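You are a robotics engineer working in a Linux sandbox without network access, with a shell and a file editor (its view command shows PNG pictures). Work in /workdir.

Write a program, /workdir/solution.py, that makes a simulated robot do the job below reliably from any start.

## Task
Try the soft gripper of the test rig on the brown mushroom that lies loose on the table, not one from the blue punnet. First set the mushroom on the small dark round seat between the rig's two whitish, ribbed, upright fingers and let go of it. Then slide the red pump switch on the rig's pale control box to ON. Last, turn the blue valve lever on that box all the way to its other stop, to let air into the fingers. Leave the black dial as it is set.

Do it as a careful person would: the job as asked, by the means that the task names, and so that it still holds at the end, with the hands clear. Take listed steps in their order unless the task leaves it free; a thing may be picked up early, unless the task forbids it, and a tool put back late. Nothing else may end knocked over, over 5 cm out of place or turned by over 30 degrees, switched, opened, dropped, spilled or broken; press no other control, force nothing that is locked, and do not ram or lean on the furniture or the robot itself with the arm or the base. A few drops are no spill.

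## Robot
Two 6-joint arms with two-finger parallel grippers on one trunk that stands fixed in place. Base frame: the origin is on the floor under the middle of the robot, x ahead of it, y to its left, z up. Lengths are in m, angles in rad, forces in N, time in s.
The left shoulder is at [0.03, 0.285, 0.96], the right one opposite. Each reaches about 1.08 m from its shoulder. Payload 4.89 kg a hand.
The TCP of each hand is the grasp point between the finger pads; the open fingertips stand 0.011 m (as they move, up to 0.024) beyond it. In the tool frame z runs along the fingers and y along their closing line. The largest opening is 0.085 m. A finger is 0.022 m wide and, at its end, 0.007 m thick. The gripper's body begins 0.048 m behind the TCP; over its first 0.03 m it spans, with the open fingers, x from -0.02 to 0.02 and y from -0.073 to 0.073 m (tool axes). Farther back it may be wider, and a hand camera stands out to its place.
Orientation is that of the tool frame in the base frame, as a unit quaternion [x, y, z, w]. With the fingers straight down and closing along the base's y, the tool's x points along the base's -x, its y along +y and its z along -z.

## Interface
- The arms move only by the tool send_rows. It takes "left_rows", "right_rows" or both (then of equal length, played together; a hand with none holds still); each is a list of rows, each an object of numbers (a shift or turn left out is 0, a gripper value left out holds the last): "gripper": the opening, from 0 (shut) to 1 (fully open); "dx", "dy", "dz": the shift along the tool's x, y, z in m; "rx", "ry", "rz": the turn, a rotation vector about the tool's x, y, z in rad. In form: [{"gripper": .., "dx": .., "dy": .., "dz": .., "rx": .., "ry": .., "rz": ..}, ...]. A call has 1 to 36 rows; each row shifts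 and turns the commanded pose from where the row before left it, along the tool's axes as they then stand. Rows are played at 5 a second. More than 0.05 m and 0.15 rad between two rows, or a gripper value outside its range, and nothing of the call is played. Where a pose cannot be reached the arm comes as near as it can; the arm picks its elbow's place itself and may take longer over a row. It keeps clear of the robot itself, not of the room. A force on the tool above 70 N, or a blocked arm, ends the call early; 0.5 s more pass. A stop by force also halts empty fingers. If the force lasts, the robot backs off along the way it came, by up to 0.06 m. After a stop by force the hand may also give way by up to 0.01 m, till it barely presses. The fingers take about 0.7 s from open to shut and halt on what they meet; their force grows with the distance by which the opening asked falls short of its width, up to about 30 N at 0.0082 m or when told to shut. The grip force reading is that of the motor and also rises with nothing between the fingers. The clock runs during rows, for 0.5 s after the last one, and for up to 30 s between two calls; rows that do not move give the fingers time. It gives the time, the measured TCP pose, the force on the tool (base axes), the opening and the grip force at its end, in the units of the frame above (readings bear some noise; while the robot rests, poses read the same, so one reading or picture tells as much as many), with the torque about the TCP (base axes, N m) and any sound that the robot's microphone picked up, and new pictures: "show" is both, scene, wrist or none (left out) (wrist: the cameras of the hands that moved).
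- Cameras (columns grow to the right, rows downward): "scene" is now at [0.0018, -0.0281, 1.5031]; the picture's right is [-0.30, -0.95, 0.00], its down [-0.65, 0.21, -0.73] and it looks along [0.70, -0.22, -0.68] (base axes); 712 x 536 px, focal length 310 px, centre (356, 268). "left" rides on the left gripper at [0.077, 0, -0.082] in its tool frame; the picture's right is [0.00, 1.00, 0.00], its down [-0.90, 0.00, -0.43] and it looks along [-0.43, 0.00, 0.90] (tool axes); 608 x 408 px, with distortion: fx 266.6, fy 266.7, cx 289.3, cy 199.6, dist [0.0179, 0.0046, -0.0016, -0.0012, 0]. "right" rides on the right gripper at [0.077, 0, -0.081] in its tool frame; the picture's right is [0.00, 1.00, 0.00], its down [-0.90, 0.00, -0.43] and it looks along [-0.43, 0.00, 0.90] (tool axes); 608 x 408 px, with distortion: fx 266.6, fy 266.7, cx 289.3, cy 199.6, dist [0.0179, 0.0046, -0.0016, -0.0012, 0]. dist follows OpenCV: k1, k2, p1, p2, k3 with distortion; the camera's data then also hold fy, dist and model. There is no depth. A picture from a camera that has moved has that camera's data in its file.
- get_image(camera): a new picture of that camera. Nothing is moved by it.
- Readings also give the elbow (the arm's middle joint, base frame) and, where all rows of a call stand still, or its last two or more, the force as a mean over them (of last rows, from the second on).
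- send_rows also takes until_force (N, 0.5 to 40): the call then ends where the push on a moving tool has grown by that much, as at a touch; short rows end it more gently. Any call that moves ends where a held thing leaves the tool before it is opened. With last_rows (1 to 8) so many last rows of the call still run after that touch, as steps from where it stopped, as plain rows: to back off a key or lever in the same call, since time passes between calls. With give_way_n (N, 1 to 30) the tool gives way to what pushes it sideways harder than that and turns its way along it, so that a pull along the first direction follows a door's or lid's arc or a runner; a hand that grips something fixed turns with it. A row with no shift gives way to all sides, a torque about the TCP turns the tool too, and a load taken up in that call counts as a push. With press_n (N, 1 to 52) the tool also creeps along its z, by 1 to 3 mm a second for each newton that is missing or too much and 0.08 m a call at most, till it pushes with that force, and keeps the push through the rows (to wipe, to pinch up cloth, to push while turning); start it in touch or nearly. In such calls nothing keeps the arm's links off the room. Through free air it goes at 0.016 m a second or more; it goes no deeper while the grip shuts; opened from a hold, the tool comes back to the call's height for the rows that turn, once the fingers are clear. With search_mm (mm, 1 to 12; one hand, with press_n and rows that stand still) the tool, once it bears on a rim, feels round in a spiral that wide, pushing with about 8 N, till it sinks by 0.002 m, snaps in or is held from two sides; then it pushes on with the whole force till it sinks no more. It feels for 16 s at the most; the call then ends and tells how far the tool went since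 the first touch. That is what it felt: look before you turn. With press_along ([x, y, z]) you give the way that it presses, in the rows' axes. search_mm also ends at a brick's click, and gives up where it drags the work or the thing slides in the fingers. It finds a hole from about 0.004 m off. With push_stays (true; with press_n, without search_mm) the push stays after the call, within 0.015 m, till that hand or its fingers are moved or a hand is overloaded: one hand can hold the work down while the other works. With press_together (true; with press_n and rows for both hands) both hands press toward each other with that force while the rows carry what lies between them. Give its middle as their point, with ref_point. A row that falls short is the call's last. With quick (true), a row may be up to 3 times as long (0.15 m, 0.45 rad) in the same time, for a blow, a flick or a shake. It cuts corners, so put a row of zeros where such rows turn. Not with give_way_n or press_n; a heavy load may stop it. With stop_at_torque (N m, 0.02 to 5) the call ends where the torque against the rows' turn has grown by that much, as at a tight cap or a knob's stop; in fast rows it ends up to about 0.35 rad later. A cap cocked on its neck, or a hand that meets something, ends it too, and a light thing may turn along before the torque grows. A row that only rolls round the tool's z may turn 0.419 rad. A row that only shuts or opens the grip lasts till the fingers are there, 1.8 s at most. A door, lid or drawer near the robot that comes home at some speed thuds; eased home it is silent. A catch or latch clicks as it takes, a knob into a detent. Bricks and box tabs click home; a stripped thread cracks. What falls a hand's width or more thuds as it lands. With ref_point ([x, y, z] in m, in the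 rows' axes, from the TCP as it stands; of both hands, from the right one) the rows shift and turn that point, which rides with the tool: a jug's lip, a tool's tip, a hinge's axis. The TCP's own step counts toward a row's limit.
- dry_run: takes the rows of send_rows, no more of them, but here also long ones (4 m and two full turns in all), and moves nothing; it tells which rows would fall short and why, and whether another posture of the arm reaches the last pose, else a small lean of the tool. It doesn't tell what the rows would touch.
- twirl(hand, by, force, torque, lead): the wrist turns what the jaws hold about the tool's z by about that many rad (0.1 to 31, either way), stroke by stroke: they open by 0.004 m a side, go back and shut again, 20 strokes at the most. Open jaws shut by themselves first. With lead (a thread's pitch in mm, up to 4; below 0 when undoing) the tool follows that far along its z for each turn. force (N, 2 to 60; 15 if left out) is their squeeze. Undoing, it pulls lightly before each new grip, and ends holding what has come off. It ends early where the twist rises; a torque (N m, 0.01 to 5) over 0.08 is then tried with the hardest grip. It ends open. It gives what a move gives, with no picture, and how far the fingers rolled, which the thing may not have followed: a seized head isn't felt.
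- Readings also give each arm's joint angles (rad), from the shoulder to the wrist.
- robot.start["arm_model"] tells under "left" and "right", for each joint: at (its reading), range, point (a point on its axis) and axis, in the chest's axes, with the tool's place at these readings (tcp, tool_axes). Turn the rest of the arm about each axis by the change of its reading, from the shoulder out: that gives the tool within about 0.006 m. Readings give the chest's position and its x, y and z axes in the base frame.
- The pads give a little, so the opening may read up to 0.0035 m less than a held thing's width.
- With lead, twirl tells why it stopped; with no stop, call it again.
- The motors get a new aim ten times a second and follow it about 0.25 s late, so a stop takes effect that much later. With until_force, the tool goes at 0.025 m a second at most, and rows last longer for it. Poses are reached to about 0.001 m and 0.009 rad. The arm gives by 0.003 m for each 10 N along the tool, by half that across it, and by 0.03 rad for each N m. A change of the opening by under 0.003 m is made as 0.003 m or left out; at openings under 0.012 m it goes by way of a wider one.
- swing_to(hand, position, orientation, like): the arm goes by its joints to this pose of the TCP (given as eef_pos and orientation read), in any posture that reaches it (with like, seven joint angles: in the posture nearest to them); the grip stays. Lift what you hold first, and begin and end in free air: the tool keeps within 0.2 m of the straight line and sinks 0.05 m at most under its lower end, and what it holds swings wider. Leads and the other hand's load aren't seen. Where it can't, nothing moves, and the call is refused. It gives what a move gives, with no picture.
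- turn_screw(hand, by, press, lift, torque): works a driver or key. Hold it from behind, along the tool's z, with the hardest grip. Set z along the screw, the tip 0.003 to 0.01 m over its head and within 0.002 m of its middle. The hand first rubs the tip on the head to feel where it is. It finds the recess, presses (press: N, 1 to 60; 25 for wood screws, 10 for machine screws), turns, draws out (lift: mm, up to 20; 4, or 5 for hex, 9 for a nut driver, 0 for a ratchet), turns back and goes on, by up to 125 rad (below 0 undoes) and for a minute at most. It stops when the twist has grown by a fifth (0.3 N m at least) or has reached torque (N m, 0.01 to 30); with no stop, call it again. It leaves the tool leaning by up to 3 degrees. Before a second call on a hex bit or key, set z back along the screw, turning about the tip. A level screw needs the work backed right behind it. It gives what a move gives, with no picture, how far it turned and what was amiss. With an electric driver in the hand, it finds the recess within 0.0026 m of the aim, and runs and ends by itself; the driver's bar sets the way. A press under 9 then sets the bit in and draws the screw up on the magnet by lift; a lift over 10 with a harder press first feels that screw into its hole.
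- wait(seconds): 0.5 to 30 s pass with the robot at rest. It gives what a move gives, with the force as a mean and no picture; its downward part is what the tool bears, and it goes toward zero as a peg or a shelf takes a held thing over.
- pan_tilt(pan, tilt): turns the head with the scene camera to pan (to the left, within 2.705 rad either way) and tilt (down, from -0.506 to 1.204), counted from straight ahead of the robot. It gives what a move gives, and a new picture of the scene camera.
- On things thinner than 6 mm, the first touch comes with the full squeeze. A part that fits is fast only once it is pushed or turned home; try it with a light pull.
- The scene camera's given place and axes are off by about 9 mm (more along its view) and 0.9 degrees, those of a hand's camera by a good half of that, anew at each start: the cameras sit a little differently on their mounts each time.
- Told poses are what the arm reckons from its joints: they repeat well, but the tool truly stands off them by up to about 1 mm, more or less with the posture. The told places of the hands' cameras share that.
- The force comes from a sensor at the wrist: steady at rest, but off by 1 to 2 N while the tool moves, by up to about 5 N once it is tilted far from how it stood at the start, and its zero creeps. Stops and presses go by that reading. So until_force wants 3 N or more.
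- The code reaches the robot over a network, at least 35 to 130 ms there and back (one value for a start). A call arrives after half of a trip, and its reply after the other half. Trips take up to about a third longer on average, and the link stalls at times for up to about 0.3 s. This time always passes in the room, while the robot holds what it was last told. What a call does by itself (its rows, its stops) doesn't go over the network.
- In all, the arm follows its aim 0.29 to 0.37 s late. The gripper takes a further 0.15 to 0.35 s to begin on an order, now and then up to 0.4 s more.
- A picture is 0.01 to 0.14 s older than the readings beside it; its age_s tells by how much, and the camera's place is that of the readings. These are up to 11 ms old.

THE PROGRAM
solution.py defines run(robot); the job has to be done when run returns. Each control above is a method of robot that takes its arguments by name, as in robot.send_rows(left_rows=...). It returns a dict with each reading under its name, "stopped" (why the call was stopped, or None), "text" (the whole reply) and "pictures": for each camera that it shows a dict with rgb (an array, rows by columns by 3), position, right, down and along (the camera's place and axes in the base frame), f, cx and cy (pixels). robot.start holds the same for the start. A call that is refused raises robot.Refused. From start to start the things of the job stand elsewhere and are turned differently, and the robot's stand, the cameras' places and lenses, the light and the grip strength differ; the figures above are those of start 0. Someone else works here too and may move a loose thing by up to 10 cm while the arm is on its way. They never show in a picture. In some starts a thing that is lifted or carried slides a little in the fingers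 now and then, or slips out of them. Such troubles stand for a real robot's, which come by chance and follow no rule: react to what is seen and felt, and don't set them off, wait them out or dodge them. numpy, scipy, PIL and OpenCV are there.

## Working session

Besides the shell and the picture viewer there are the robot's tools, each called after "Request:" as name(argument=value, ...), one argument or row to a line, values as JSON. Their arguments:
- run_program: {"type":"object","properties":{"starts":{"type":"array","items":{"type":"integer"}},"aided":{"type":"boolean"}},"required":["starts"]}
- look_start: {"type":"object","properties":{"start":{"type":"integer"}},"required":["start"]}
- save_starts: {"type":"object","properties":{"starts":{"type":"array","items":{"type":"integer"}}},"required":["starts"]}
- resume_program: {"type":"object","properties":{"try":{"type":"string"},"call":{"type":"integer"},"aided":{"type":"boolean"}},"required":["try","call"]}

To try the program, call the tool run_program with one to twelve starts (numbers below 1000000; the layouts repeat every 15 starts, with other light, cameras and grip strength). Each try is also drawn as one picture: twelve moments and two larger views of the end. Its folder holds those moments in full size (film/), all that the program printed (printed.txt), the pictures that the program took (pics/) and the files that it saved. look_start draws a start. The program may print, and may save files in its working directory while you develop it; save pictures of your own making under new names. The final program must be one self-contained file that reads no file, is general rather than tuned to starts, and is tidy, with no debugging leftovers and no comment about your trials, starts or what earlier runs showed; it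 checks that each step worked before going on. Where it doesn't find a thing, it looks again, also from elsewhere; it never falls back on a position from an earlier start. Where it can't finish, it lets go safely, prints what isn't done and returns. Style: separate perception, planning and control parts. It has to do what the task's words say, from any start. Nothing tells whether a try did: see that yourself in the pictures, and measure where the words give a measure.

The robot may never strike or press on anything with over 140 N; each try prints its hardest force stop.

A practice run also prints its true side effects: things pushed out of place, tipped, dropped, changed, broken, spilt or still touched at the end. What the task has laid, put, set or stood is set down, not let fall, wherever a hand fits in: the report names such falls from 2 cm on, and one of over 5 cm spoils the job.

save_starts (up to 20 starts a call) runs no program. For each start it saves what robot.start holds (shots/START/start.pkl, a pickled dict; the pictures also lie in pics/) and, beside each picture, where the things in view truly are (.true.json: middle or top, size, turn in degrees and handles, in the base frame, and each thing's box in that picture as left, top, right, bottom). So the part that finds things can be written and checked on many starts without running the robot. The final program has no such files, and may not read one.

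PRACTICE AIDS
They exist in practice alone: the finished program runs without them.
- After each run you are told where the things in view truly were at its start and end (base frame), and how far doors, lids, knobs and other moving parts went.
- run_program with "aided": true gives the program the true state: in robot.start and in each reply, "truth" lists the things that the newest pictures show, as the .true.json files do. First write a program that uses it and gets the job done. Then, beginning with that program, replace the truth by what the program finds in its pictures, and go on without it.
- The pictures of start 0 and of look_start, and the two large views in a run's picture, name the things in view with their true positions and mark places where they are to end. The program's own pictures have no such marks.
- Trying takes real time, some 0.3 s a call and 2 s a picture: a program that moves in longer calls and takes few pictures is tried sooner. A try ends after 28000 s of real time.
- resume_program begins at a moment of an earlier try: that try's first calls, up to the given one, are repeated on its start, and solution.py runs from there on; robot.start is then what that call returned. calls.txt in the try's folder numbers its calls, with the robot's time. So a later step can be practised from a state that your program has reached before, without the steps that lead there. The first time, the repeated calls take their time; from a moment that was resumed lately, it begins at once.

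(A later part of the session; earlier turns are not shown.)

Request:
run_program(
  starts=[2008,3013,4003,3004],
)

```text
start 2008: the program ran to its end; ended at 228 s after 135 calls; force stops 0; side effects: none; picture: runs/038_start2008/film.png
truly, at the start (base frame, m): brown mushroom middle [1.023, 0.027, 0.819], turned -4.0 degrees; seat between the soft fingers top [0.668, 0.032, 0.853], turned 135.0 degrees; air pump switch middle [0.609, -0.138, 0.897], slid to 0.0 (shut 0.0, open 0.016); air valve middle [0.505, -0.046, 0.901], turned to -50.0 degrees (shut -50.0, open 50.0); tester lever middle [0.578, 0.268, 1.122], turned to -0.0 degrees (shut 0.0, open 90.0); force gauge middle [0.678, 0.296, 1.042], slid to -0.0 (shut 0.0, open 0.065); right soft finger tip middle [0.636, 0.064, 0.908], turned to -0.0 degrees (shut 0.0, open 40.0); right soft finger upper link middle [0.635, 0.065, 0.885], turned to -0.1 degrees (shut 0.0, open 40.0); finger rig plug middle [0.37, 0.052, 0.915], turned 135.0 degrees; right soft finger lower link middle [0.635, 0.065, 0.862], turned to -0.1 degrees (shut 0.0, open 40.0); gauge needle middle [0.547, -0.149, 0.926], turned to -0.0 degrees (shut 0.0, open 270.0); left soft finger tip middle [0.701, -0.001, 0.908], turned to -0.0 degrees (shut 0.0, open 40.0); right soft finger root middle [0.635, 0.065, 0.839], turned to -0.2 degrees (shut 0.0, open 40.0); left soft finger upper link middle [0.701, -0.001, 0.885], turned to -0.1 degrees (shut 0.0, open 40.0); pressure regulator middle [0.553, -0.091, 0.898], turned to 120.0 degrees (shut 0.0, open 270.0); air hose middle [0.587, 0.014, 0.821]
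truly, at the end (base frame, m): brown mushroom middle [0.667, 0.033, 0.873], turned 102.0 degrees; seat between the soft fingers top [0.668, 0.032, 0.853], turned 135.0 degrees; air pump switch middle [0.598, -0.149, 0.897], slid to 0.016 (shut 0.0, open 0.016); air valve middle [0.492, -0.032, 0.901], turned to 50.0 degrees (shut -50.0, open 50.0); tester lever middle [0.578, 0.268, 1.122], turned to -0.0 degrees (shut 0.0, open 90.0)
truly, parts that move: air pump switch slides from 0 (shut) to 16 (open) mm: 0 at the start, 0 to 16 on the way, 16 at the end; air valve turns from -50 (shut) to 50 (open) degrees: -50 at the start, -50 to 50 on the way, 50 at the end; tester lever turns from 0 (shut) to 90 (open) degrees: -0 at the start, -0 to -0 on the way, -0 at the end; force gauge slides from 0 (shut) to 65 (open) mm: -0 at the start, -0 to -0 on the way, -0 at the end; right soft finger tip turns from 0 (shut) to 40 (open) degrees: -0 at the start, -0 to 12.8 on the way, 12.8 at the end; right soft finger upper link turns from 0 (shut) to 40 (open) degrees: -0.1 at the start, -0.1 to 12.1 on the way, 12.1 at the end; right soft finger lower link turns from 0 (shut) to 40 (open) degrees: -0.1 at the start, -0.1 to 10.2 on the way, 10.2 at the end; gauge needle turns from 0 (shut) to 270 (open) degrees: -0 at the start, -0 to 119.8 on the way, 119.8 at the end
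Done: the mushroom is on the seat, the pump is on and the valve is open.

start 3013: the program ran to its end; ended at 230 s after 138 calls; force stops 0; side effects: none; picture: runs/038_start3013/film.png
truly, at the start (base frame, m): brown mushroom middle [1.023, 0.027, 0.819], turned -4.0 degrees; seat between the soft fingers top [0.668, 0.032, 0.853], turned 135.0 degrees; air pump switch middle [0.609, -0.138, 0.897], slid to 0.0 (shut 0.0, open 0.016); air valve middle [0.505, -0.046, 0.901], turned to -50.0 degrees (shut -50.0, open 50.0); tester lever middle [0.578, 0.268, 1.122], turned to -0.0 degrees (shut 0.0, open 90.0); finger rig plug middle [0.37, 0.052, 0.915], turned 135.0 degrees; force gauge middle [0.678, 0.296, 1.042], slid to -0.0 (shut 0.0, open 0.065); right soft finger tip middle [0.636, 0.064, 0.908], turned to -0.0 degrees (shut 0.0, open 40.0); right soft finger upper link middle [0.635, 0.065, 0.885], turned to -0.1 degrees (shut 0.0, open 40.0); right soft finger lower link middle [0.635, 0.065, 0.862], turned to -0.1 degrees (shut 0.0, open 40.0); pressure regulator middle [0.553, -0.091, 0.898], turned to 120.0 degrees (shut 0.0, open 270.0); finger rig cord middle [0.426, 0.056, 0.818]; left soft finger tip middle [0.701, -0.001, 0.908], turned to -0.0 degrees (shut 0.0, open 40.0); right soft finger root middle [0.635, 0.065, 0.839], turned to -0.2 degrees (shut 0.0, open 40.0); air hose middle [0.587, 0.014, 0.821]; left soft finger upper link middle [0.701, -0.001, 0.885], turned to -0.1 degrees (shut 0.0, open 40.0)
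truly, at the end (base frame, m): brown mushroom middle [0.669, 0.032, 0.873], turned 104.0 degrees; seat between the soft fingers top [0.668, 0.032, 0.853], turned 135.0 degrees; air pump switch middle [0.598, -0.149, 0.897], slid to 0.016 (shut 0.0, open 0.016); air valve middle [0.492, -0.032, 0.901], turned to 50.0 degrees (shut -50.0, open 50.0); tester lever middle [0.578, 0.268, 1.122], turned to -0.0 degrees (shut 0.0, open 90.0)
truly, parts that move: air pump switch slides from 0 (shut) to 16 (open) mm: 0 at the start, 0 to 16 on the way, 16 at the end; air valve turns from -50 (shut) to 50 (open) degrees: -50 at the start, -50 to 50 on the way, 50 at the end; tester lever turns from 0 (shut) to 90 (open) degrees: -0 at the start, -0 to -0 on the way, -0 at the end; force gauge slides from 0 (shut) to 65 (open) mm: -0 at the start, -0 to -0 on the way, -0 at the end; right soft finger tip turns from 0 (shut) to 40 (open) degrees: -0 at the start, -0 to 12.8 on the way, 12.8 at the end; right soft finger upper link turns from 0 (shut) to 40 (open) degrees: -0.1 at the start, -0.1 to 12.3 on the way, 12.3 at the end; right soft finger lower link turns from 0 (shut) to 40 (open) degrees: -0.1 at the start, -0.1 to 10.9 on the way, 10.9 at the end; pressure regulator turns from 0 (shut) to 270 (open) degrees: 120 at the start, 120 to 120 on the way, 120 at the end
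Done: the mushroom is on the seat, the pump is on and the valve is open.

start 4003: the program ran to its end; ended at 215 s after 132 calls; force stops 0; side effects: none; picture: runs/038_start4003/film.png
truly, at the start (base frame, m): brown mushroom middle [1.023, 0.027, 0.819], turned -4.0 degrees; seat between the soft fingers top [0.668, 0.032, 0.853], turned 135.0 degrees; air pump switch middle [0.609, -0.138, 0.897], slid to 0.0 (shut 0.0, open 0.016); air valve middle [0.505, -0.046, 0.901], turned to -50.0 degrees (shut -50.0, open 50.0); tester lever middle [0.578, 0.268, 1.122], turned to -0.0 degrees (shut 0.0, open 90.0); force gauge middle [0.678, 0.296, 1.042], slid to -0.0 (shut 0.0, open 0.065); pressure regulator middle [0.553, -0.091, 0.898], turned to 120.0 degrees (shut 0.0, open 270.0); finger rig plug middle [0.37, 0.052, 0.915], turned 135.0 degrees; right soft finger tip middle [0.636, 0.064, 0.908], turned to -0.0 degrees (shut 0.0, open 40.0); left soft finger tip middle [0.701, -0.001, 0.908], turned to -0.0 degrees (shut 0.0, open 40.0); right soft finger upper link middle [0.635, 0.065, 0.885], turned to -0.1 degrees (shut 0.0, open 40.0); left soft finger upper link middle [0.701, -0.001, 0.885], turned to -0.1 degrees (shut 0.0, open 40.0); right soft finger lower link middle [0.635, 0.065, 0.862], turned to -0.1 degrees (shut 0.0, open 40.0)
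truly, at the end (base frame, m): brown mushroom middle [0.668, 0.032, 0.873], turned 29.0 degrees; seat between the soft fingers top [0.668, 0.032, 0.853], turned 135.0 degrees; air pump switch middle [0.598, -0.149, 0.897], slid to 0.016 (shut 0.0, open 0.016); air valve middle [0.492, -0.032, 0.901], turned to 50.0 degrees (shut -50.0, open 50.0); tester lever middle [0.578, 0.268, 1.122], turned to -0.0 degrees (shut 0.0, open 90.0)
truly, parts that move: air pump switch slides from 0 (shut) to 16 (open) mm: 0 at the start, 0 to 16 on the way, 16 at the end; air valve turns from -50 (shut) to 50 (open) degrees: -50 at the start, -50 to 50 on the way, 50 at the end; tester lever turns from 0 (shut) to 90 (open) degrees: -0 at the start, -0 to -0 on the way, -0 at the end; force gauge slides from 0 (shut) to 65 (open) mm: -0 at the start, -0 to -0 on the way, -0 at the end; pressure regulator turns from 0 (shut) to 270 (open) degrees: 120 at the start, 120 to 120 on the way, 120 at the end; right soft finger tip turns from 0 (shut) to 40 (open) degrees: -0 at the start, -0 to 12.8 on the way, 12.8 at the end; left soft finger tip turns from 0 (shut) to 40 (open) degrees: -0 at the start, -0 to 12.8 on the way, 12.8 at the end; right soft finger upper link turns from 0 (shut) to 40 (open) degrees: -0.1 at the start, -0.1 to 11.8 on the way, 11.8 at the end
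Done: the mushroom is on the seat, the pump is on and the valve is open.

start 3004: the program ran to its end; ended at 163 s after 84 calls; force stops 0; side effects: none; picture: runs/038_start3004/film.png
truly, at the start (base frame, m): brown mushroom middle [0.895, 0.069, 0.819], turned -68.0 degrees; seat between the soft fingers top [0.739, -0.039, 0.853], turned 135.0 degrees; air pump switch middle [0.68, -0.209, 0.897], slid to 0.0 (shut 0.0, open 0.016); air valve middle [0.576, -0.116, 0.901], turned to -50.0 degrees (shut -50.0, open 50.0); tester lever middle [0.649, 0.197, 1.122], turned to -0.0 degrees (shut 0.0, open 90.0); force gauge middle [0.749, 0.225, 1.042], slid to -0.0 (shut 0.0, open 0.065); finger rig plug middle [0.441, -0.018, 0.915], turned 135.0 degrees; pressure regulator middle [0.624, -0.161, 0.898], turned to 120.0 degrees (shut 0.0, open 270.0); right soft finger tip middle [0.707, -0.006, 0.908], turned to -0.0 degrees (shut 0.0, open 40.0); right soft finger upper link middle [0.706, -0.006, 0.885], turned to -0.1 degrees (shut 0.0, open 40.0); right soft finger lower link middle [0.706, -0.006, 0.862], turned to -0.1 degrees (shut 0.0, open 40.0); finger rig cord middle [0.497, -0.015, 0.818]; right soft finger root middle [0.706, -0.006, 0.839], turned to -0.2 degrees (shut 0.0, open 40.0)
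truly, at the end (base frame, m): brown mushroom middle [0.739, -0.039, 0.873], turned 30.0 degrees; seat between the soft fingers top [0.739, -0.039, 0.853], turned 135.0 degrees; air pump switch middle [0.668, -0.22, 0.897], slid to 0.016 (shut 0.0, open 0.016); air valve middle [0.562, -0.103, 0.901], turned to 50.0 degrees (shut -50.0, open 50.0)
truly, parts that move: air pump switch slides from 0 (shut) to 16 (open) mm: 0 at the start, 0 to 16 on the way, 16 at the end; air valve turns from -50 (shut) to 50 (open) degrees: -50 at the start, -50 to 50 on the way, 50 at the end; tester lever turns from 0 (shut) to 90 (open) degrees: -0 at the start, -0 to -0 on the way, -0 at the end; force gauge slides from 0 (shut) to 65 (open) mm: -0 at the start, -0 to -0 on the way, -0 at the end; pressure regulator turns from 0 (shut) to 270 (open) degrees: 120 at the start, 120 to 120 on the way, 120 at the end; right soft finger tip turns from 0 (shut) to 40 (open) degrees: -0 at the start, -0 to 12.8 on the way, 12.8 at the end; right soft finger upper link turns from 0 (shut) to 40 (open) degrees: -0.1 at the start, -0.1 to 11.9 on the way, 11.9 at the end; right soft finger lower link turns from 0 (shut) to 40 (open) degrees: -0.1 at the start, -0.1 to 10.3 on the way, 10.3 at the end
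Done: the mushroom is on the seat, the pump is on and the valve is open.
```

Request:
run_program(
  starts=[60000,120001,180002,240003,300005,360006,420007,480008,540009,600010,660011,720014],
)

```text
start 60000: the program ran to its end; ended at 240 s after 135 calls; force stops 0; side effects: none; picture: runs/039_start60000/film.png
truly, at the start (base frame, m): brown mushroom middle [0.925, 0.016, 0.819], turned 110.0 degrees; seat between the soft fingers top [0.739, -0.039, 0.853], turned 135.0 degrees; air pump switch middle [0.68, -0.209, 0.897], slid to 0.0 (shut 0.0, open 0.016); air valve middle [0.576, -0.116, 0.901], turned to -50.0 degrees (shut -50.0, open 50.0); tester lever middle [0.649, 0.197, 1.122], turned to -0.0 degrees (shut 0.0, open 90.0); finger rig plug middle [0.441, -0.018, 0.915], turned 135.0 degrees; force gauge middle [0.749, 0.225, 1.042], slid to -0.0 (shut 0.0, open 0.065); finger rig cord middle [0.497, -0.015, 0.818]; right soft finger tip middle [0.707, -0.006, 0.908], turned to -0.0 degrees (shut 0.0, open 40.0); right soft finger upper link middle [0.706, -0.006, 0.885], turned to -0.1 degrees (shut 0.0, open 40.0); right soft finger lower link middle [0.706, -0.006, 0.862], turned to -0.1 degrees (shut 0.0, open 40.0); pressure regulator middle [0.624, -0.161, 0.898], turned to 120.0 degrees (shut 0.0, open 270.0); right soft finger root middle [0.706, -0.006, 0.839], turned to -0.2 degrees (shut 0.0, open 40.0); air hose middle [0.657, -0.057, 0.821]; left soft finger tip middle [0.771, -0.071, 0.908], turned to -0.0 degrees (shut 0.0, open 40.0); left soft finger upper link middle [0.772, -0.072, 0.885], turned to -0.1 degrees (shut 0.0, open 40.0)
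truly, at the end (base frame, m): brown mushroom middle [0.739, -0.038, 0.873], turned -164.0 degrees; seat between the soft fingers top [0.739, -0.039, 0.853], turned 135.0 degrees; air pump switch middle [0.668, -0.22, 0.897], slid to 0.016 (shut 0.0, open 0.016); air valve middle [0.562, -0.103, 0.901], turned to 50.0 degrees (shut -50.0, open 50.0)
truly, parts that move: air pump switch slides from 0 (shut) to 16 (open) mm: 0 at the start, 0 to 16 on the way, 16 at the end; air valve turns from -50 (shut) to 50 (open) degrees: -50 at the start, -50 to 50 on the way, 50 at the end; tester lever turns from 0 (shut) to 90 (open) degrees: -0 at the start, -0 to -0 on the way, -0 at the end; force gauge slides from 0 (shut) to 65 (open) mm: -0 at the start, -0 to -0 on the way, -0 at the end; right soft finger tip turns from 0 (shut) to 40 (open) degrees: -0 at the start, -0 to 12.8 on the way, 12.8 at the end; right soft finger upper link turns from 0 (shut) to 40 (open) degrees: -0.1 at the start, -0.1 to 12.2 on the way, 12.2 at the end; right soft finger lower link turns from 0 (shut) to 40 (open) degrees: -0.1 at the start, -0.1 to 10.7 on the way, 10.7 at the end; pressure regulator turns from 0 (shut) to 270 (open) degrees: 120 at the start, 120 to 120 on the way, 120 at the end
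Looking again: the mushroom is no longer where it was.
Done: the mushroom is on the seat, the pump is on and the valve is open.

start 120001: the program ran to its end; ended at 159 s after 80 calls; force stops 0; side effects: none; picture: runs/039_start120001/film.png
truly, at the start (base frame, m): brown mushroom middle [0.377, 0.186, 0.819], turned 75.0 degrees; seat between the soft fingers top [0.705, -0.1, 0.853], turned -90.0 degrees; air pump switch middle [0.867, -0.022, 0.897], slid to 0.0 (shut 0.0, open 0.016); air valve middle [0.875, -0.16, 0.901], turned to -50.0 degrees (shut -50.0, open 50.0); tester lever middle [0.602, -0.33, 1.122], turned to -0.0 degrees (shut 0.0, open 90.0); force gauge middle [0.511, -0.28, 1.042], slid to -0.0 (shut 0.0, open 0.065); gauge zero key middle [0.478, -0.296, 0.995], slid to -0.0 (shut 0.0, open 0.002); gauge power key middle [0.478, -0.264, 0.995], slid to -0.0 (shut 0.0, open 0.002); right soft finger tip middle [0.705, -0.146, 0.908], turned to -0.0 degrees (shut 0.0, open 40.0); right soft finger upper link middle [0.705, -0.147, 0.885], turned to -0.1 degrees (shut 0.0, open 40.0); lime middle [0.481, 0.377, 0.824]
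truly, at the end (base frame, m): brown mushroom middle [0.706, -0.1, 0.873], turned 36.0 degrees; seat between the soft fingers top [0.705, -0.1, 0.853], turned -90.0 degrees; air pump switch middle [0.883, -0.022, 0.897], slid to 0.016 (shut 0.0, open 0.016); air valve middle [0.875, -0.18, 0.901], turned to 50.0 degrees (shut -50.0, open 50.0); tester lever middle [0.602, -0.33, 1.122], turned to -0.0 degrees (shut 0.0, open 90.0); force gauge middle [0.511, -0.28, 1.042], slid to -0.0 (shut 0.0, open 0.065); gauge zero key middle [0.478, -0.296, 0.995], slid to -0.0 (shut 0.0, open 0.002); gauge power key middle [0.478, -0.264, 0.995], slid to -0.0 (shut 0.0, open 0.002)
truly, parts that move: air pump switch slides from 0 (shut) to 16 (open) mm: 0 at the start, 0 to 16 on the way, 16 at the end; air valve turns from -50 (shut) to 50 (open) degrees: -50 at the start, -50 to 50 on the way, 50 at the end; tester lever turns from 0 (shut) to 90 (open) degrees: -0 at the start, -0 to -0 on the way, -0 at the end; force gauge slides from 0 (shut) to 65 (open) mm: -0 at the start, -0 to -0 on the way, -0 at the end; gauge zero key slides from 0 (shut) to 2 (open) mm: -0 at the start, -0 to -0 on the way, -0 at the end; gauge power key slides from 0 (shut) to 2 (open) mm: -0 at the start, -0 to -0 on the way, -0 at the end; right soft finger tip turns from 0 (shut) to 40 (open) degrees: -0 at the start, -0 to 12.8 on the way, 12.8 at the end; right soft finger upper link turns from 0 (shut) to 40 (open) degrees: -0.1 at the start, -0.1 to 11.7 on the way, 11.7 at the end
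Done: the mushroom is on the seat, the pump is on and the valve is open.

start 180002: the program ran to its end; ended at 167 s after 83 calls; force stops 0; side effects: none; picture: runs/039_start180002/film.png
truly, at the start (base frame, m): brown mushroom middle [0.449, -0.06, 0.819], turned -141.0 degrees; seat between the soft fingers top [0.655, 0.0, 0.853], turned -90.0 degrees; air pump switch middle [0.817, 0.078, 0.897], slid to 0.0 (shut 0.0, open 0.016); air valve middle [0.825, -0.061, 0.901], turned to -50.0 degrees (shut -50.0, open 50.0); tester lever middle [0.552, -0.231, 1.122], turned to -0.0 degrees (shut 0.0, open 90.0); force gauge middle [0.461, -0.18, 1.042], slid to -0.0 (shut 0.0, open 0.065); gauge zero key middle [0.428, -0.196, 0.995], slid to -0.0 (shut 0.0, open 0.002); gauge power key middle [0.428, -0.164, 0.995], slid to -0.0 (shut 0.0, open 0.002); left soft finger tip middle [0.655, 0.046, 0.908], turned to -0.0 degrees (shut 0.0, open 40.0); left soft finger upper link middle [0.655, 0.047, 0.885], turned to -0.1 degrees (shut 0.0, open 40.0); left soft finger lower link middle [0.655, 0.047, 0.862], turned to -0.1 degrees (shut 0.0, open 40.0); right soft finger tip middle [0.655, -0.046, 0.908], turned to -0.0 degrees (shut 0.0, open 40.0); lime middle [0.47, 0.292, 0.824]; left soft finger root middle [0.655, 0.047, 0.839], turned to -0.2 degrees (shut 0.0, open 40.0); right soft finger upper link middle [0.655, -0.047, 0.885], turned to -0.1 degrees (shut 0.0, open 40.0); right soft finger lower link middle [0.655, -0.047, 0.862], turned to -0.1 degrees (shut 0.0, open 40.0)
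truly, at the end (base frame, m): brown mushroom middle [0.656, -0.001, 0.873], turned -146.0 degrees; seat between the soft fingers top [0.655, 0.0, 0.853], turned -90.0 degrees; air pump switch middle [0.833, 0.078, 0.897], slid to 0.016 (shut 0.0, open 0.016); air valve middle [0.825, -0.08, 0.901], turned to 50.0 degrees (shut -50.0, open 50.0); tester lever middle [0.552, -0.231, 1.122], turned to -0.0 degrees (shut 0.0, open 90.0); force gauge middle [0.461, -0.18, 1.042], slid to -0.0 (shut 0.0, open 0.065)
truly, parts that move: air pump switch slides from 0 (shut) to 16 (open) mm: 0 at the start, 0 to 16 on the way, 16 at the end; air valve turns from -50 (shut) to 50 (open) degrees: -50 at the start, -50 to 50 on the way, 50 at the end; tester lever turns from 0 (shut) to 90 (open) degrees: -0 at the start, -0 to -0 on the way, -0 at the end; force gauge slides from 0 (shut) to 65 (open) mm: -0 at the start, -0 to -0 on the way, -0 at the end; gauge zero key slides from 0 (shut) to 2 (open) mm: -0 at the start, -0 to -0 on the way, -0 at the end; gauge power key slides from 0 (shut) to 2 (open) mm: -0 at the start, -0 to -0 on the way, -0 at the end; left soft finger tip turns from 0 (shut) to 40 (open) degrees: -0 at the start, -0 to 12.8 on the way, 12.8 at the end; left soft finger upper link turns from 0 (shut) to 40 (open) degrees: -0.1 at the start, -0.1 to 11.9 on the way, 11.9 at the end
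Done: the mushroom is on the seat, the pump is on and the valve is open.

start 240003: the program ran to its end; ended at 175 s after 87 calls; force stops 0; side effects: none; picture: runs/039_start240003/film.png
truly, at the start (base frame, m): brown mushroom middle [0.773, 0.302, 0.819], turned -151.0 degrees; seat between the soft fingers top [0.675, -0.18, 0.853], turned -135.0 degrees; air pump switch middle [0.845, -0.24, 0.897], slid to 0.0 (shut 0.0, open 0.016); air valve middle [0.753, -0.343, 0.901], turned to -50.0 degrees (shut -50.0, open 50.0); tester lever middle [0.439, -0.27, 1.122], turned to -0.0 degrees (shut 0.0, open 90.0); force gauge middle [0.411, -0.171, 1.042], slid to -0.0 (shut 0.0, open 0.065); gauge power key middle [0.399, -0.136, 0.995], slid to -0.0 (shut 0.0, open 0.002); gauge zero key middle [0.376, -0.158, 0.995], slid to -0.0 (shut 0.0, open 0.002); finger rig plug middle [0.655, -0.478, 0.915], turned -135.0 degrees; right soft finger tip middle [0.643, -0.213, 0.908], turned to -0.0 degrees (shut 0.0, open 40.0); left soft finger tip middle [0.708, -0.148, 0.908], turned to -0.0 degrees (shut 0.0, open 40.0)
truly, at the end (base frame, m): brown mushroom middle [0.675, -0.181, 0.873], turned -142.0 degrees; seat between the soft fingers top [0.675, -0.18, 0.853], turned -135.0 degrees; air pump switch middle [0.856, -0.251, 0.897], slid to 0.016 (shut 0.0, open 0.016); air valve middle [0.739, -0.357, 0.901], turned to 50.0 degrees (shut -50.0, open 50.0); tester lever middle [0.439, -0.27, 1.122], turned to -0.0 degrees (shut 0.0, open 90.0)
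truly, parts that move: air pump switch slides from 0 (shut) to 16 (open) mm: 0 at the start, 0 to 16 on the way, 16 at the end; air valve turns from -50 (shut) to 50 (open) degrees: -50 at the start, -50 to 50 on the way, 50 at the end; tester lever turns from 0 (shut) to 90 (open) degrees: -0 at the start, -0 to -0 on the way, -0 at the end; force gauge slides from 0 (shut) to 65 (open) mm: -0 at the start, -0 to -0 on the way, -0 at the end; gauge power key slides from 0 (shut) to 2 (open) mm: -0 at the start, -0 to -0 on the way, -0 at the end; gauge zero key slides from 0 (shut) to 2 (open) mm: -0 at the start, -0 to -0 on the way, -0 at the end; right soft finger tip turns from 0 (shut) to 40 (open) degrees: -0 at the start, -0 to 12.8 on the way, 12.8 at the end; left soft finger tip turns from 0 (shut) to 40 (open) degrees: -0 at the start, -0 to 12.8 on the way, 12.8 at the end
Done: the mushroom is on the seat, the pump is on and the valve is open.

start 300005: the program ran to its end; ended at 185 s after 90 calls; force stops 0; side effects: none; picture: runs/039_start300005/film.png
truly, at the start (base frame, m): brown mushroom middle [0.806, 0.368, 0.819], turned -51.0 degrees; seat between the soft fingers top [0.675, -0.18, 0.853], turned -135.0 degrees; air pump switch middle [0.845, -0.24, 0.897], slid to 0.0 (shut 0.0, open 0.016); air valve middle [0.753, -0.343, 0.901], turned to -50.0 degrees (shut -50.0, open 50.0); tester lever middle [0.439, -0.27, 1.122], turned to -0.0 degrees (shut 0.0, open 90.0); force gauge middle [0.411, -0.171, 1.042], slid to -0.0 (shut 0.0, open 0.065); gauge zero key middle [0.376, -0.158, 0.995], slid to -0.0 (shut 0.0, open 0.002); gauge power key middle [0.399, -0.136, 0.995], slid to -0.0 (shut 0.0, open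 0.002); right soft finger tip middle [0.643, -0.213, 0.908], turned to -0.0 degrees (shut 0.0, open 40.0); right soft finger upper link middle [0.642, -0.213, 0.885], turned to -0.1 degrees (shut 0.0, open 40.0); finger rig plug middle [0.655, -0.478, 0.915], turned -135.0 degrees; right soft finger lower link middle [0.642, -0.213, 0.862], turned to -0.1 degrees (shut 0.0, open 40.0)
truly, at the end (base frame, m): brown mushroom middle [0.675, -0.182, 0.873], turned -48.0 degrees; seat between the soft fingers top [0.675, -0.18, 0.853], turned -135.0 degrees; air pump switch middle [0.856, -0.251, 0.897], slid to 0.016 (shut 0.0, open 0.016); air valve middle [0.739, -0.357, 0.901], turned to 50.0 degrees (shut -50.0, open 50.0); tester lever middle [0.439, -0.27, 1.122], turned to -0.0 degrees (shut 0.0, open 90.0)
truly, parts that move: air pump switch slides from 0 (shut) to 16 (open) mm: 0 at the start, 0 to 16 on the way, 16 at the end; air valve turns from -50 (shut) to 50 (open) degrees: -50 at the start, -50 to 50 on the way, 50 at the end; tester lever turns from 0 (shut) to 90 (open) degrees: -0 at the start, -0 to -0 on the way, -0 at the end; force gauge slides from 0 (shut) to 65 (open) mm: -0 at the start, -0 to -0 on the way, -0 at the end; gauge zero key slides from 0 (shut) to 2 (open) mm: -0 at the start, -0 to -0 on the way, -0 at the end; gauge power key slides from 0 (shut) to 2 (open) mm: -0 at the start, -0 to -0 on the way, -0 at the end; right soft finger tip turns from 0 (shut) to 40 (open) degrees: -0 at the start, -0 to 12.8 on the way, 12.8 at the end; right soft finger upper link turns from 0 (shut) to 40 (open) degrees: -0.1 at the start, -0.1 to 11.7 on the way, 11.7 at the end
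Done: the mushroom is on the seat, the pump is on and the valve is open.

start 360006: the program ran to its end; ended at 158 s after 90 calls; force stops 0; side effects: none; picture: runs/039_start360006/film.png
truly, at the start (base frame, m): brown mushroom middle [0.966, -0.013, 0.819], turned 129.0 degrees; seat between the soft fingers top [0.668, -0.039, 0.853], turned 135.0 degrees; air pump switch middle [0.609, -0.209, 0.897], slid to 0.0 (shut 0.0, open 0.016); air valve middle [0.505, -0.116, 0.901], turned to -50.0 degrees (shut -50.0, open 50.0); tester lever middle [0.578, 0.197, 1.122], turned to -0.0 degrees (shut 0.0, open 90.0); force gauge middle [0.678, 0.225, 1.042], slid to -0.0 (shut 0.0, open 0.065); pressure regulator middle [0.553, -0.161, 0.898], turned to 120.0 degrees (shut 0.0, open 270.0); finger rig plug middle [0.37, -0.018, 0.915], turned 135.0 degrees; right soft finger tip middle [0.636, -0.006, 0.908], turned to -0.0 degrees (shut 0.0, open 40.0); right soft finger upper link middle [0.635, -0.006, 0.885], turned to -0.1 degrees (shut 0.0, open 40.0); left soft finger tip middle [0.701, -0.071, 0.908], turned to -0.0 degrees (shut 0.0, open 40.0); right soft finger lower link middle [0.635, -0.006, 0.862], turned to -0.1 degrees (shut 0.0, open 40.0); finger rig cord middle [0.426, -0.015, 0.818]; left soft finger upper link middle [0.701, -0.072, 0.885], turned to -0.1 degrees (shut 0.0, open 40.0); right soft finger root middle [0.635, -0.006, 0.839], turned to -0.2 degrees (shut 0.0, open 40.0); air hose middle [0.587, -0.057, 0.821]
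truly, at the end (base frame, m): brown mushroom middle [0.669, -0.04, 0.873], turned 66.0 degrees; seat between the soft fingers top [0.668, -0.039, 0.853], turned 135.0 degrees; air pump switch middle [0.598, -0.22, 0.897], slid to 0.016 (shut 0.0, open 0.016); air valve middle [0.492, -0.103, 0.901], turned to 50.0 degrees (shut -50.0, open 50.0); tester lever middle [0.578, 0.197, 1.122], turned to -0.0 degrees (shut 0.0, open 90.0)
truly, parts that move: air pump switch slides from 0 (shut) to 16 (open) mm: 0 at the start, 0 to 16 on the way, 16 at the end; air valve turns from -50 (shut) to 50 (open) degrees: -50 at the start, -50 to 50 on the way, 50 at the end; tester lever turns from 0 (shut) to 90 (open) degrees: -0 at the start, -0 to -0 on the way, -0 at the end; force gauge slides from 0 (shut) to 65 (open) mm: -0 at the start, -0 to -0 on the way, -0 at the end; pressure regulator turns from 0 (shut) to 270 (open) degrees: 120 at the start, 120 to 120 on the way, 120 at the end; right soft finger tip turns from 0 (shut) to 40 (open) degrees: -0 at the start, -0 to 12.8 on the way, 12.8 at the end; right soft finger upper link turns from 0 (shut) to 40 (open) degrees: -0.1 at the start, -0.1 to 12.2 on the way, 12.2 at the end; left soft finger tip turns from 0 (shut) to 40 (open) degrees: -0 at the start, -0 to 12.8 on the way, 12.8 at the end
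Done: the mushroom is on the seat, the pump is on and the valve is open.

start 420007: the program ran to its end; ended at 181 s after 95 calls; force stops 0; side effects: none; picture: runs/039_start420007/film.png
truly, at the start (base frame, m): brown mushroom middle [0.525, 0.136, 0.819], turned 120.0 degrees; seat between the soft fingers top [0.705, -0.15, 0.853], turned -90.0 degrees; air pump switch middle [0.867, -0.072, 0.897], slid to 0.0 (shut 0.0, open 0.016); air valve middle [0.875, -0.21, 0.901], turned to -50.0 degrees (shut -50.0, open 50.0); tester lever middle [0.602, -0.38, 1.122], turned to -0.0 degrees (shut 0.0, open 90.0); force gauge middle [0.511, -0.33, 1.042], slid to -0.0 (shut 0.0, open 0.065); gauge power key middle [0.478, -0.314, 0.995], slid to -0.0 (shut 0.0, open 0.002); gauge zero key middle [0.478, -0.346, 0.995], slid to -0.0 (shut 0.0, open 0.002); left soft finger tip middle [0.705, -0.104, 0.908], turned to -0.0 degrees (shut 0.0, open 40.0); right soft finger tip middle [0.705, -0.196, 0.908], turned to -0.0 degrees (shut 0.0, open 40.0); left soft finger upper link middle [0.705, -0.103, 0.885], turned to -0.1 degrees (shut 0.0, open 40.0); lime middle [0.595, 0.327, 0.824]
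truly, at the end (base frame, m): brown mushroom middle [0.706, -0.15, 0.873], turned 112.0 degrees; seat between the soft fingers top [0.705, -0.15, 0.853], turned -90.0 degrees; air pump switch middle [0.883, -0.072, 0.897], slid to 0.016 (shut 0.0, open 0.016); air valve middle [0.875, -0.23, 0.901], turned to 50.0 degrees (shut -50.0, open 50.0); tester lever middle [0.602, -0.38, 1.122], turned to -0.0 degrees (shut 0.0, open 90.0); force gauge middle [0.511, -0.33, 1.042], slid to -0.0 (shut 0.0, open 0.065); gauge zero key middle [0.478, -0.346, 0.995], slid to -0.0 (shut 0.0, open 0.002); gauge power key middle [0.478, -0.314, 0.995], slid to -0.0 (shut 0.0, open 0.002)
truly, parts that move: air pump switch slides from 0 (shut) to 16 (open) mm: 0 at the start, 0 to 16 on the way, 16 at the end; air valve turns from -50 (shut) to 50 (open) degrees: -50 at the start, -50 to 50 on the way, 50 at the end; tester lever turns from 0 (shut) to 90 (open) degrees: -0 at the start, -0 to -0 on the way, -0 at the end; force gauge slides from 0 (shut) to 65 (open) mm: -0 at the start, -0 to -0 on the way, -0 at the end; gauge power key slides from 0 (shut) to 2 (open) mm: -0 at the start, -0 to -0 on the way, -0 at the end; gauge zero key slides from 0 (shut) to 2 (open) mm: -0 at the start, -0 to -0 on the way, -0 at the end; left soft finger tip turns from 0 (shut) to 40 (open) degrees: -0 at the start, -0 to 12.8 on the way, 12.8 at the end; right soft finger tip turns from 0 (shut) to 40 (open) degrees: -0 at the start, -0 to 12.8 on the way, 12.8 at the end
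Done: the mushroom is on the seat, the pump is on and the valve is open.

start 480008: the program ran to its end; ended at 167 s after 92 calls; force stops 0; side effects: none; picture: runs/039_start480008/film.png
truly, at the start (base frame, m): brown mushroom middle [0.979, -0.17, 0.819], turned 23.0 degrees; seat between the soft fingers top [0.598, 0.032, 0.853], turned 135.0 degrees; air pump switch middle [0.538, -0.138, 0.897], slid to 0.0 (shut 0.0, open 0.016); air valve middle [0.435, -0.046, 0.901], turned to -50.0 degrees (shut -50.0, open 50.0); tester lever middle [0.508, 0.268, 1.122], turned to -0.0 degrees (shut 0.0, open 90.0); force gauge middle [0.607, 0.296, 1.042], slid to -0.0 (shut 0.0, open 0.065); right soft finger tip middle [0.565, 0.064, 0.908], turned to -0.0 degrees (shut 0.0, open 40.0); right soft finger upper link middle [0.564, 0.065, 0.885], turned to -0.1 degrees (shut 0.0, open 40.0); gauge needle middle [0.476, -0.149, 0.926], turned to -0.0 degrees (shut 0.0, open 270.0); left soft finger tip middle [0.63, -0.001, 0.908], turned to -0.0 degrees (shut 0.0, open 40.0); right soft finger lower link middle [0.564, 0.065, 0.862], turned to -0.1 degrees (shut 0.0, open 40.0); left soft finger upper link middle [0.631, -0.001, 0.885], turned to -0.1 degrees (shut 0.0, open 40.0); right soft finger root middle [0.564, 0.065, 0.839], turned to -0.2 degrees (shut 0.0, open 40.0); pressure regulator middle [0.482, -0.091, 0.898], turned to 120.0 degrees (shut 0.0, open 270.0); finger rig plug middle [0.3, 0.052, 0.915], turned 135.0 degrees; left soft finger lower link middle [0.631, -0.001, 0.862], turned to -0.1 degrees (shut 0.0, open 40.0)
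truly, at the end (base frame, m): brown mushroom middle [0.597, 0.03, 0.873], turned -25.0 degrees; seat between the soft fingers top [0.598, 0.032, 0.853], turned 135.0 degrees; air pump switch middle [0.527, -0.149, 0.897], slid to 0.016 (shut 0.0, open 0.016); air valve middle [0.421, -0.032, 0.901], turned to 50.0 degrees (shut -50.0, open 50.0); tester lever middle [0.508, 0.268, 1.122], turned to -0.0 degrees (shut 0.0, open 90.0); force gauge middle [0.607, 0.296, 1.042], slid to -0.0 (shut 0.0, open 0.065)
truly, parts that move: air pump switch slides from 0 (shut) to 16 (open) mm: 0 at the start, 0 to 16 on the way, 16 at the end; air valve turns from -50 (shut) to 50 (open) degrees: -50 at the start, -50 to 50 on the way, 50 at the end; tester lever turns from 0 (shut) to 90 (open) degrees: -0 at the start, -0 to -0 on the way, -0 at the end; force gauge slides from 0 (shut) to 65 (open) mm: -0 at the start, -0 to -0 on the way, -0 at the end; right soft finger tip turns from 0 (shut) to 40 (open) degrees: -0 at the start, -0 to 12.8 on the way, 12.8 at the end; right soft finger upper link turns from 0 (shut) to 40 (open) degrees: -0.1 at the start, -0.1 to 12 on the way, 12 at the end; gauge needle turns from 0 (shut) to 270 (open) degrees: -0 at the start, -0 to 119.8 on the way, 119.8 at the end; left soft finger tip turns from 0 (shut) to 40 (open) degrees: -0 at the start, -0 to 12.8 on the way, 12.8 at the end
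Done: the mushroom is on the seat, the pump is on and the valve is open.

start 540009: the program ran to its end; ended at 187 s after 89 calls; force stops 0; side effects: none; picture: runs/039_start540009/film.png
truly, at the start (base frame, m): brown mushroom middle [0.342, 0.252, 0.819], turned 167.0 degrees; seat between the soft fingers top [0.655, -0.1, 0.853], turned -90.0 degrees; air pump switch middle [0.817, -0.022, 0.897], slid to 0.0 (shut 0.0, open 0.016); air valve middle [0.825, -0.16, 0.901], turned to -50.0 degrees (shut -50.0, open 50.0); force gauge middle [0.461, -0.28, 1.042], slid to -0.0 (shut 0.0, open 0.065); tester lever middle [0.552, -0.33, 1.122], turned to -0.0 degrees (shut 0.0, open 90.0); gauge power key middle [0.428, -0.264, 0.995], slid to -0.0 (shut 0.0, open 0.002); gauge zero key middle [0.428, -0.296, 0.995], slid to -0.0 (shut 0.0, open 0.002); right soft finger tip middle [0.655, -0.146, 0.908], turned to -0.0 degrees (shut 0.0, open 40.0); left soft finger tip middle [0.655, -0.054, 0.908], turned to -0.0 degrees (shut 0.0, open 40.0); right soft finger upper link middle [0.655, -0.147, 0.885], turned to -0.1 degrees (shut 0.0, open 40.0); left soft finger upper link middle [0.655, -0.053, 0.885], turned to -0.1 degrees (shut 0.0, open 40.0); left soft finger lower link middle [0.655, -0.053, 0.862], turned to -0.1 degrees (shut 0.0, open 40.0); right soft finger lower link middle [0.655, -0.147, 0.862], turned to -0.1 degrees (shut 0.0, open 40.0); lime middle [0.47, 0.409, 0.824]; left soft finger root middle [0.655, -0.053, 0.839], turned to -0.2 degrees (shut 0.0, open 40.0)
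truly, at the end (base frame, m): brown mushroom middle [0.655, -0.1, 0.873], turned 105.0 degrees; seat between the soft fingers top [0.655, -0.1, 0.853], turned -90.0 degrees; air pump switch middle [0.833, -0.022, 0.897], slid to 0.016 (shut 0.0, open 0.016); air valve middle [0.825, -0.18, 0.901], turned to 50.0 degrees (shut -50.0, open 50.0); tester lever middle [0.552, -0.33, 1.122], turned to -0.0 degrees (shut 0.0, open 90.0); force gauge middle [0.461, -0.28, 1.042], slid to -0.0 (shut 0.0, open 0.065); gauge zero key middle [0.428, -0.296, 0.995], slid to -0.0 (shut 0.0, open 0.002); gauge power key middle [0.428, -0.264, 0.995], slid to -0.0 (shut 0.0, open 0.002)
truly, parts that move: air pump switch slides from 0 (shut) to 16 (open) mm: 0 at the start, 0 to 16 on the way, 16 at the end; air valve turns from -50 (shut) to 50 (open) degrees: -50 at the start, -50 to 50 on the way, 50 at the end; force gauge slides from 0 (shut) to 65 (open) mm: -0 at the start, -0 to -0 on the way, -0 at the end; tester lever turns from 0 (shut) to 90 (open) degrees: -0 at the start, -0 to -0 on the way, -0 at the end; gauge power key slides from 0 (shut) to 2 (open) mm: -0 at the start, -0 to -0 on the way, -0 at the end; gauge zero key slides from 0 (shut) to 2 (open) mm: -0 at the start, -0 to -0 on the way, -0 at the end; right soft finger tip turns from 0 (shut) to 40 (open) degrees: -0 at the start, -0 to 12.8 on the way, 12.8 at the end; left soft finger tip turns from 0 (shut) to 40 (open) degrees: -0 at the start, -0 to 12.8 on the way, 12.8 at the end
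Done: the mushroom is on the seat, the pump is on and the valve is open.

start 600010: the program ran to its end; ended at 167 s after 81 calls; force stops 0; side effects: none; picture: runs/039_start600010/film.png
truly, at the start (base frame, m): brown mushroom middle [0.334, 0.505, 0.819], turned 71.0 degrees; seat between the soft fingers top [0.655, -0.15, 0.853], turned -90.0 degrees; air pump switch middle [0.817, -0.072, 0.897], slid to 0.0 (shut 0.0, open 0.016); air valve middle [0.825, -0.21, 0.901], turned to -50.0 degrees (shut -50.0, open 50.0); tester lever middle [0.552, -0.38, 1.122], turned to -0.0 degrees (shut 0.0, open 90.0); force gauge middle [0.461, -0.33, 1.042], slid to -0.0 (shut 0.0, open 0.065); gauge power key middle [0.428, -0.314, 0.995], slid to -0.0 (shut 0.0, open 0.002); gauge zero key middle [0.428, -0.346, 0.995], slid to -0.0 (shut 0.0, open 0.002); right soft finger tip middle [0.655, -0.196, 0.908], turned to -0.0 degrees (shut 0.0, open 40.0); right soft finger upper link middle [0.655, -0.197, 0.885], turned to -0.1 degrees (shut 0.0, open 40.0); left soft finger tip middle [0.655, -0.104, 0.908], turned to -0.0 degrees (shut 0.0, open 40.0); right soft finger lower link middle [0.655, -0.197, 0.862], turned to -0.1 degrees (shut 0.0, open 40.0); left soft finger upper link middle [0.655, -0.103, 0.885], turned to -0.1 degrees (shut 0.0, open 40.0); right soft finger root middle [0.655, -0.197, 0.839], turned to -0.2 degrees (shut 0.0, open 40.0); left soft finger lower link middle [0.655, -0.103, 0.862], turned to -0.1 degrees (shut 0.0, open 40.0); left soft finger root middle [0.655, -0.103, 0.839], turned to -0.2 degrees (shut 0.0, open 40.0)
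truly, at the end (base frame, m): brown mushroom middle [0.655, -0.148, 0.873], turned 138.0 degrees; seat between the soft fingers top [0.655, -0.15, 0.853], turned -90.0 degrees; air pump switch middle [0.833, -0.072, 0.897], slid to 0.016 (shut 0.0, open 0.016); air valve middle [0.825, -0.23, 0.901], turned to 50.0 degrees (shut -50.0, open 50.0); tester lever middle [0.552, -0.38, 1.122], turned to -0.0 degrees (shut 0.0, open 90.0); force gauge middle [0.461, -0.33, 1.042], slid to -0.0 (shut 0.0, open 0.065); gauge zero key middle [0.428, -0.346, 0.995], slid to -0.0 (shut 0.0, open 0.002); gauge power key middle [0.428, -0.314, 0.995], slid to -0.0 (shut 0.0, open 0.002)
truly, parts that move: air pump switch slides from 0 (shut) to 16 (open) mm: 0 at the start, 0 to 16 on the way, 16 at the end; air valve turns from -50 (shut) to 50 (open) degrees: -50 at the start, -50 to 50 on the way, 50 at the end; tester lever turns from 0 (shut) to 90 (open) degrees: -0 at the start, -0 to -0 on the way, -0 at the end; force gauge slides from 0 (shut) to 65 (open) mm: -0 at the start, -0 to -0 on the way, -0 at the end; gauge power key slides from 0 (shut) to 2 (open) mm: -0 at the start, -0 to -0 on the way, -0 at the end; gauge zero key slides from 0 (shut) to 2 (open) mm: -0 at the start, -0 to -0 on the way, -0 at the end; right soft finger tip turns from 0 (shut) to 40 (open) degrees: -0 at the start, -0 to 12.8 on the way, 12.8 at the end; right soft finger upper link turns from 0 (shut) to 40 (open) degrees: -0.1 at the start, -0.1 to 12 on the way, 12 at the end
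Done: the mushroom is on the seat, the pump is on and the valve is open.

start 660011: the program ran to its end; ended at 180 s after 92 calls; force stops 0; side effects: none; picture: runs/039_start660011/film.png
truly, at the start (base frame, m): brown mushroom middle [0.325, 0.232, 0.819], turned -152.0 degrees; seat between the soft fingers top [0.655, -0.1, 0.853], turned -90.0 degrees; air pump switch middle [0.817, -0.022, 0.897], slid to 0.0 (shut 0.0, open 0.016); air valve middle [0.825, -0.16, 0.901], turned to -50.0 degrees (shut -50.0, open 50.0); tester lever middle [0.552, -0.33, 1.122], turned to -0.0 degrees (shut 0.0, open 90.0); force gauge middle [0.461, -0.28, 1.042], slid to -0.0 (shut 0.0, open 0.065); gauge zero key middle [0.428, -0.296, 0.995], slid to -0.0 (shut 0.0, open 0.002); gauge power key middle [0.428, -0.264, 0.995], slid to -0.0 (shut 0.0, open 0.002); right soft finger tip middle [0.655, -0.146, 0.908], turned to -0.0 degrees (shut 0.0, open 40.0); right soft finger upper link middle [0.655, -0.147, 0.885], turned to -0.1 degrees (shut 0.0, open 40.0); right soft finger lower link middle [0.655, -0.147, 0.862], turned to -0.1 degrees (shut 0.0, open 40.0); left soft finger tip middle [0.655, -0.054, 0.908], turned to -0.0 degrees (shut 0.0, open 40.0); right soft finger root middle [0.655, -0.147, 0.839], turned to -0.2 degrees (shut 0.0, open 40.0); lime middle [0.47, 0.269, 0.824]; left soft finger upper link middle [0.655, -0.053, 0.885], turned to -0.1 degrees (shut 0.0, open 40.0); left soft finger lower link middle [0.655, -0.053, 0.862], turned to -0.1 degrees (shut 0.0, open 40.0)
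truly, at the end (base frame, m): brown mushroom middle [0.656, -0.098, 0.873], turned 156.0 degrees; seat between the soft fingers top [0.655, -0.1, 0.853], turned -90.0 degrees; air pump switch middle [0.833, -0.022, 0.897], slid to 0.016 (shut 0.0, open 0.016); air valve middle [0.825, -0.18, 0.901], turned to 50.0 degrees (shut -50.0, open 50.0); tester lever middle [0.552, -0.33, 1.122], turned to -0.0 degrees (shut 0.0, open 90.0); force gauge middle [0.461, -0.28, 1.042], slid to -0.0 (shut 0.0, open 0.065); gauge zero key middle [0.428, -0.296, 0.995], slid to -0.0 (shut 0.0, open 0.002); gauge power key middle [0.428, -0.264, 0.995], slid to -0.0 (shut 0.0, open 0.002)
truly, parts that move: air pump switch slides from 0 (shut) to 16 (open) mm: 0 at the start, 0 to 16 on the way, 16 at the end; air valve turns from -50 (shut) to 50 (open) degrees: -50 at the start, -50 to 50 on the way, 50 at the end; tester lever turns from 0 (shut) to 90 (open) degrees: -0 at the start, -0 to -0 on the way, -0 at the end; force gauge slides from 0 (shut) to 65 (open) mm: -0 at the start, -0 to -0 on the way, -0 at the end; gauge zero key slides from 0 (shut) to 2 (open) mm: -0 at the start, -0 to -0 on the way, -0 at the end; gauge power key slides from 0 (shut) to 2 (open) mm: -0 at the start, -0 to -0 on the way, -0 at the end; right soft finger tip turns from 0 (shut) to 40 (open) degrees: -0 at the start, -0 to 12.8 on the way, 12.8 at the end; right soft finger upper link turns from 0 (shut) to 40 (open) degrees: -0.1 at the start, -0.1 to 12.2 on the way, 12.1 at the end
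Done: the mushroom is on the seat, the pump is on and the valve is open.

start 720014: the program ran to its end; ended at 181 s after 92 calls; force stops 0; side effects: none; picture: runs/039_start720014/film.png
truly, at the start (base frame, m): brown mushroom middle [0.337, 0.119, 0.819], turned 96.0 degrees; seat between the soft fingers top [0.655, 0.0, 0.853], turned -90.0 degrees; air pump switch middle [0.817, 0.078, 0.897], slid to 0.0 (shut 0.0, open 0.016); air valve middle [0.825, -0.061, 0.901], turned to -50.0 degrees (shut -50.0, open 50.0); tester lever middle [0.552, -0.231, 1.122], turned to -0.0 degrees (shut 0.0, open 90.0); force gauge middle [0.461, -0.18, 1.042], slid to -0.0 (shut 0.0, open 0.065); gauge zero key middle [0.428, -0.196, 0.995], slid to -0.0 (shut 0.0, open 0.002); gauge power key middle [0.428, -0.164, 0.995], slid to -0.0 (shut 0.0, open 0.002); left soft finger tip middle [0.655, 0.046, 0.908], turned to -0.0 degrees (shut 0.0, open 40.0); right soft finger tip middle [0.655, -0.046, 0.908], turned to -0.0 degrees (shut 0.0, open 40.0); left soft finger upper link middle [0.655, 0.047, 0.885], turned to -0.1 degrees (shut 0.0, open 40.0); right soft finger upper link middle [0.655, -0.047, 0.885], turned to -0.1 degrees (shut 0.0, open 40.0); left soft finger lower link middle [0.655, 0.047, 0.862], turned to -0.1 degrees (shut 0.0, open 40.0); right soft finger lower link middle [0.655, -0.047, 0.862], turned to -0.1 degrees (shut 0.0, open 40.0); left soft finger root middle [0.655, 0.047, 0.839], turned to -0.2 degrees (shut 0.0, open 40.0); lime middle [0.506, 0.477, 0.824]
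truly, at the end (base frame, m): brown mushroom middle [0.653, 0.0, 0.873], turned 60.0 degrees; seat between the soft fingers top [0.655, 0.0, 0.853], turned -90.0 degrees; air pump switch middle [0.833, 0.078, 0.897], slid to 0.016 (shut 0.0, open 0.016); air valve middle [0.825, -0.08, 0.901], turned to 50.0 degrees (shut -50.0, open 50.0); tester lever middle [0.552, -0.231, 1.122], turned to -0.0 degrees (shut 0.0, open 90.0); force gauge middle [0.461, -0.18, 1.042], slid to -0.0 (shut 0.0, open 0.065)
truly, parts that move: air pump switch slides from 0 (shut) to 16 (open) mm: 0 at the start, 0 to 16 on the way, 16 at the end; air valve turns from -50 (shut) to 50 (open) degrees: -50 at the start, -50 to 50 on the way, 50 at the end; tester lever turns from 0 (shut) to 90 (open) degrees: -0 at the start, -0 to -0 on the way, -0 at the end; force gauge slides from 0 (shut) to 65 (open) mm: -0 at the start, -0 to -0 on the way, -0 at the end; gauge zero key slides from 0 (shut) to 2 (open) mm: -0 at the start, -0 to -0 on the way, -0 at the end; gauge power key slides from 0 (shut) to 2 (open) mm: -0 at the start, -0 to -0 on the way, -0 at the end; left soft finger tip turns from 0 (shut) to 40 (open) degrees: -0 at the start, -0 to 12.8 on the way, 12.8 at the end; right soft finger tip turns from 0 (shut) to 40 (open) degrees: -0 at the start, -0 to 12.8 on the way, 12.8 at the end
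Looking again: the mushroom is no longer where it was.
Done: the mushroom is on the seat, the pump is on and the valve is open.
```

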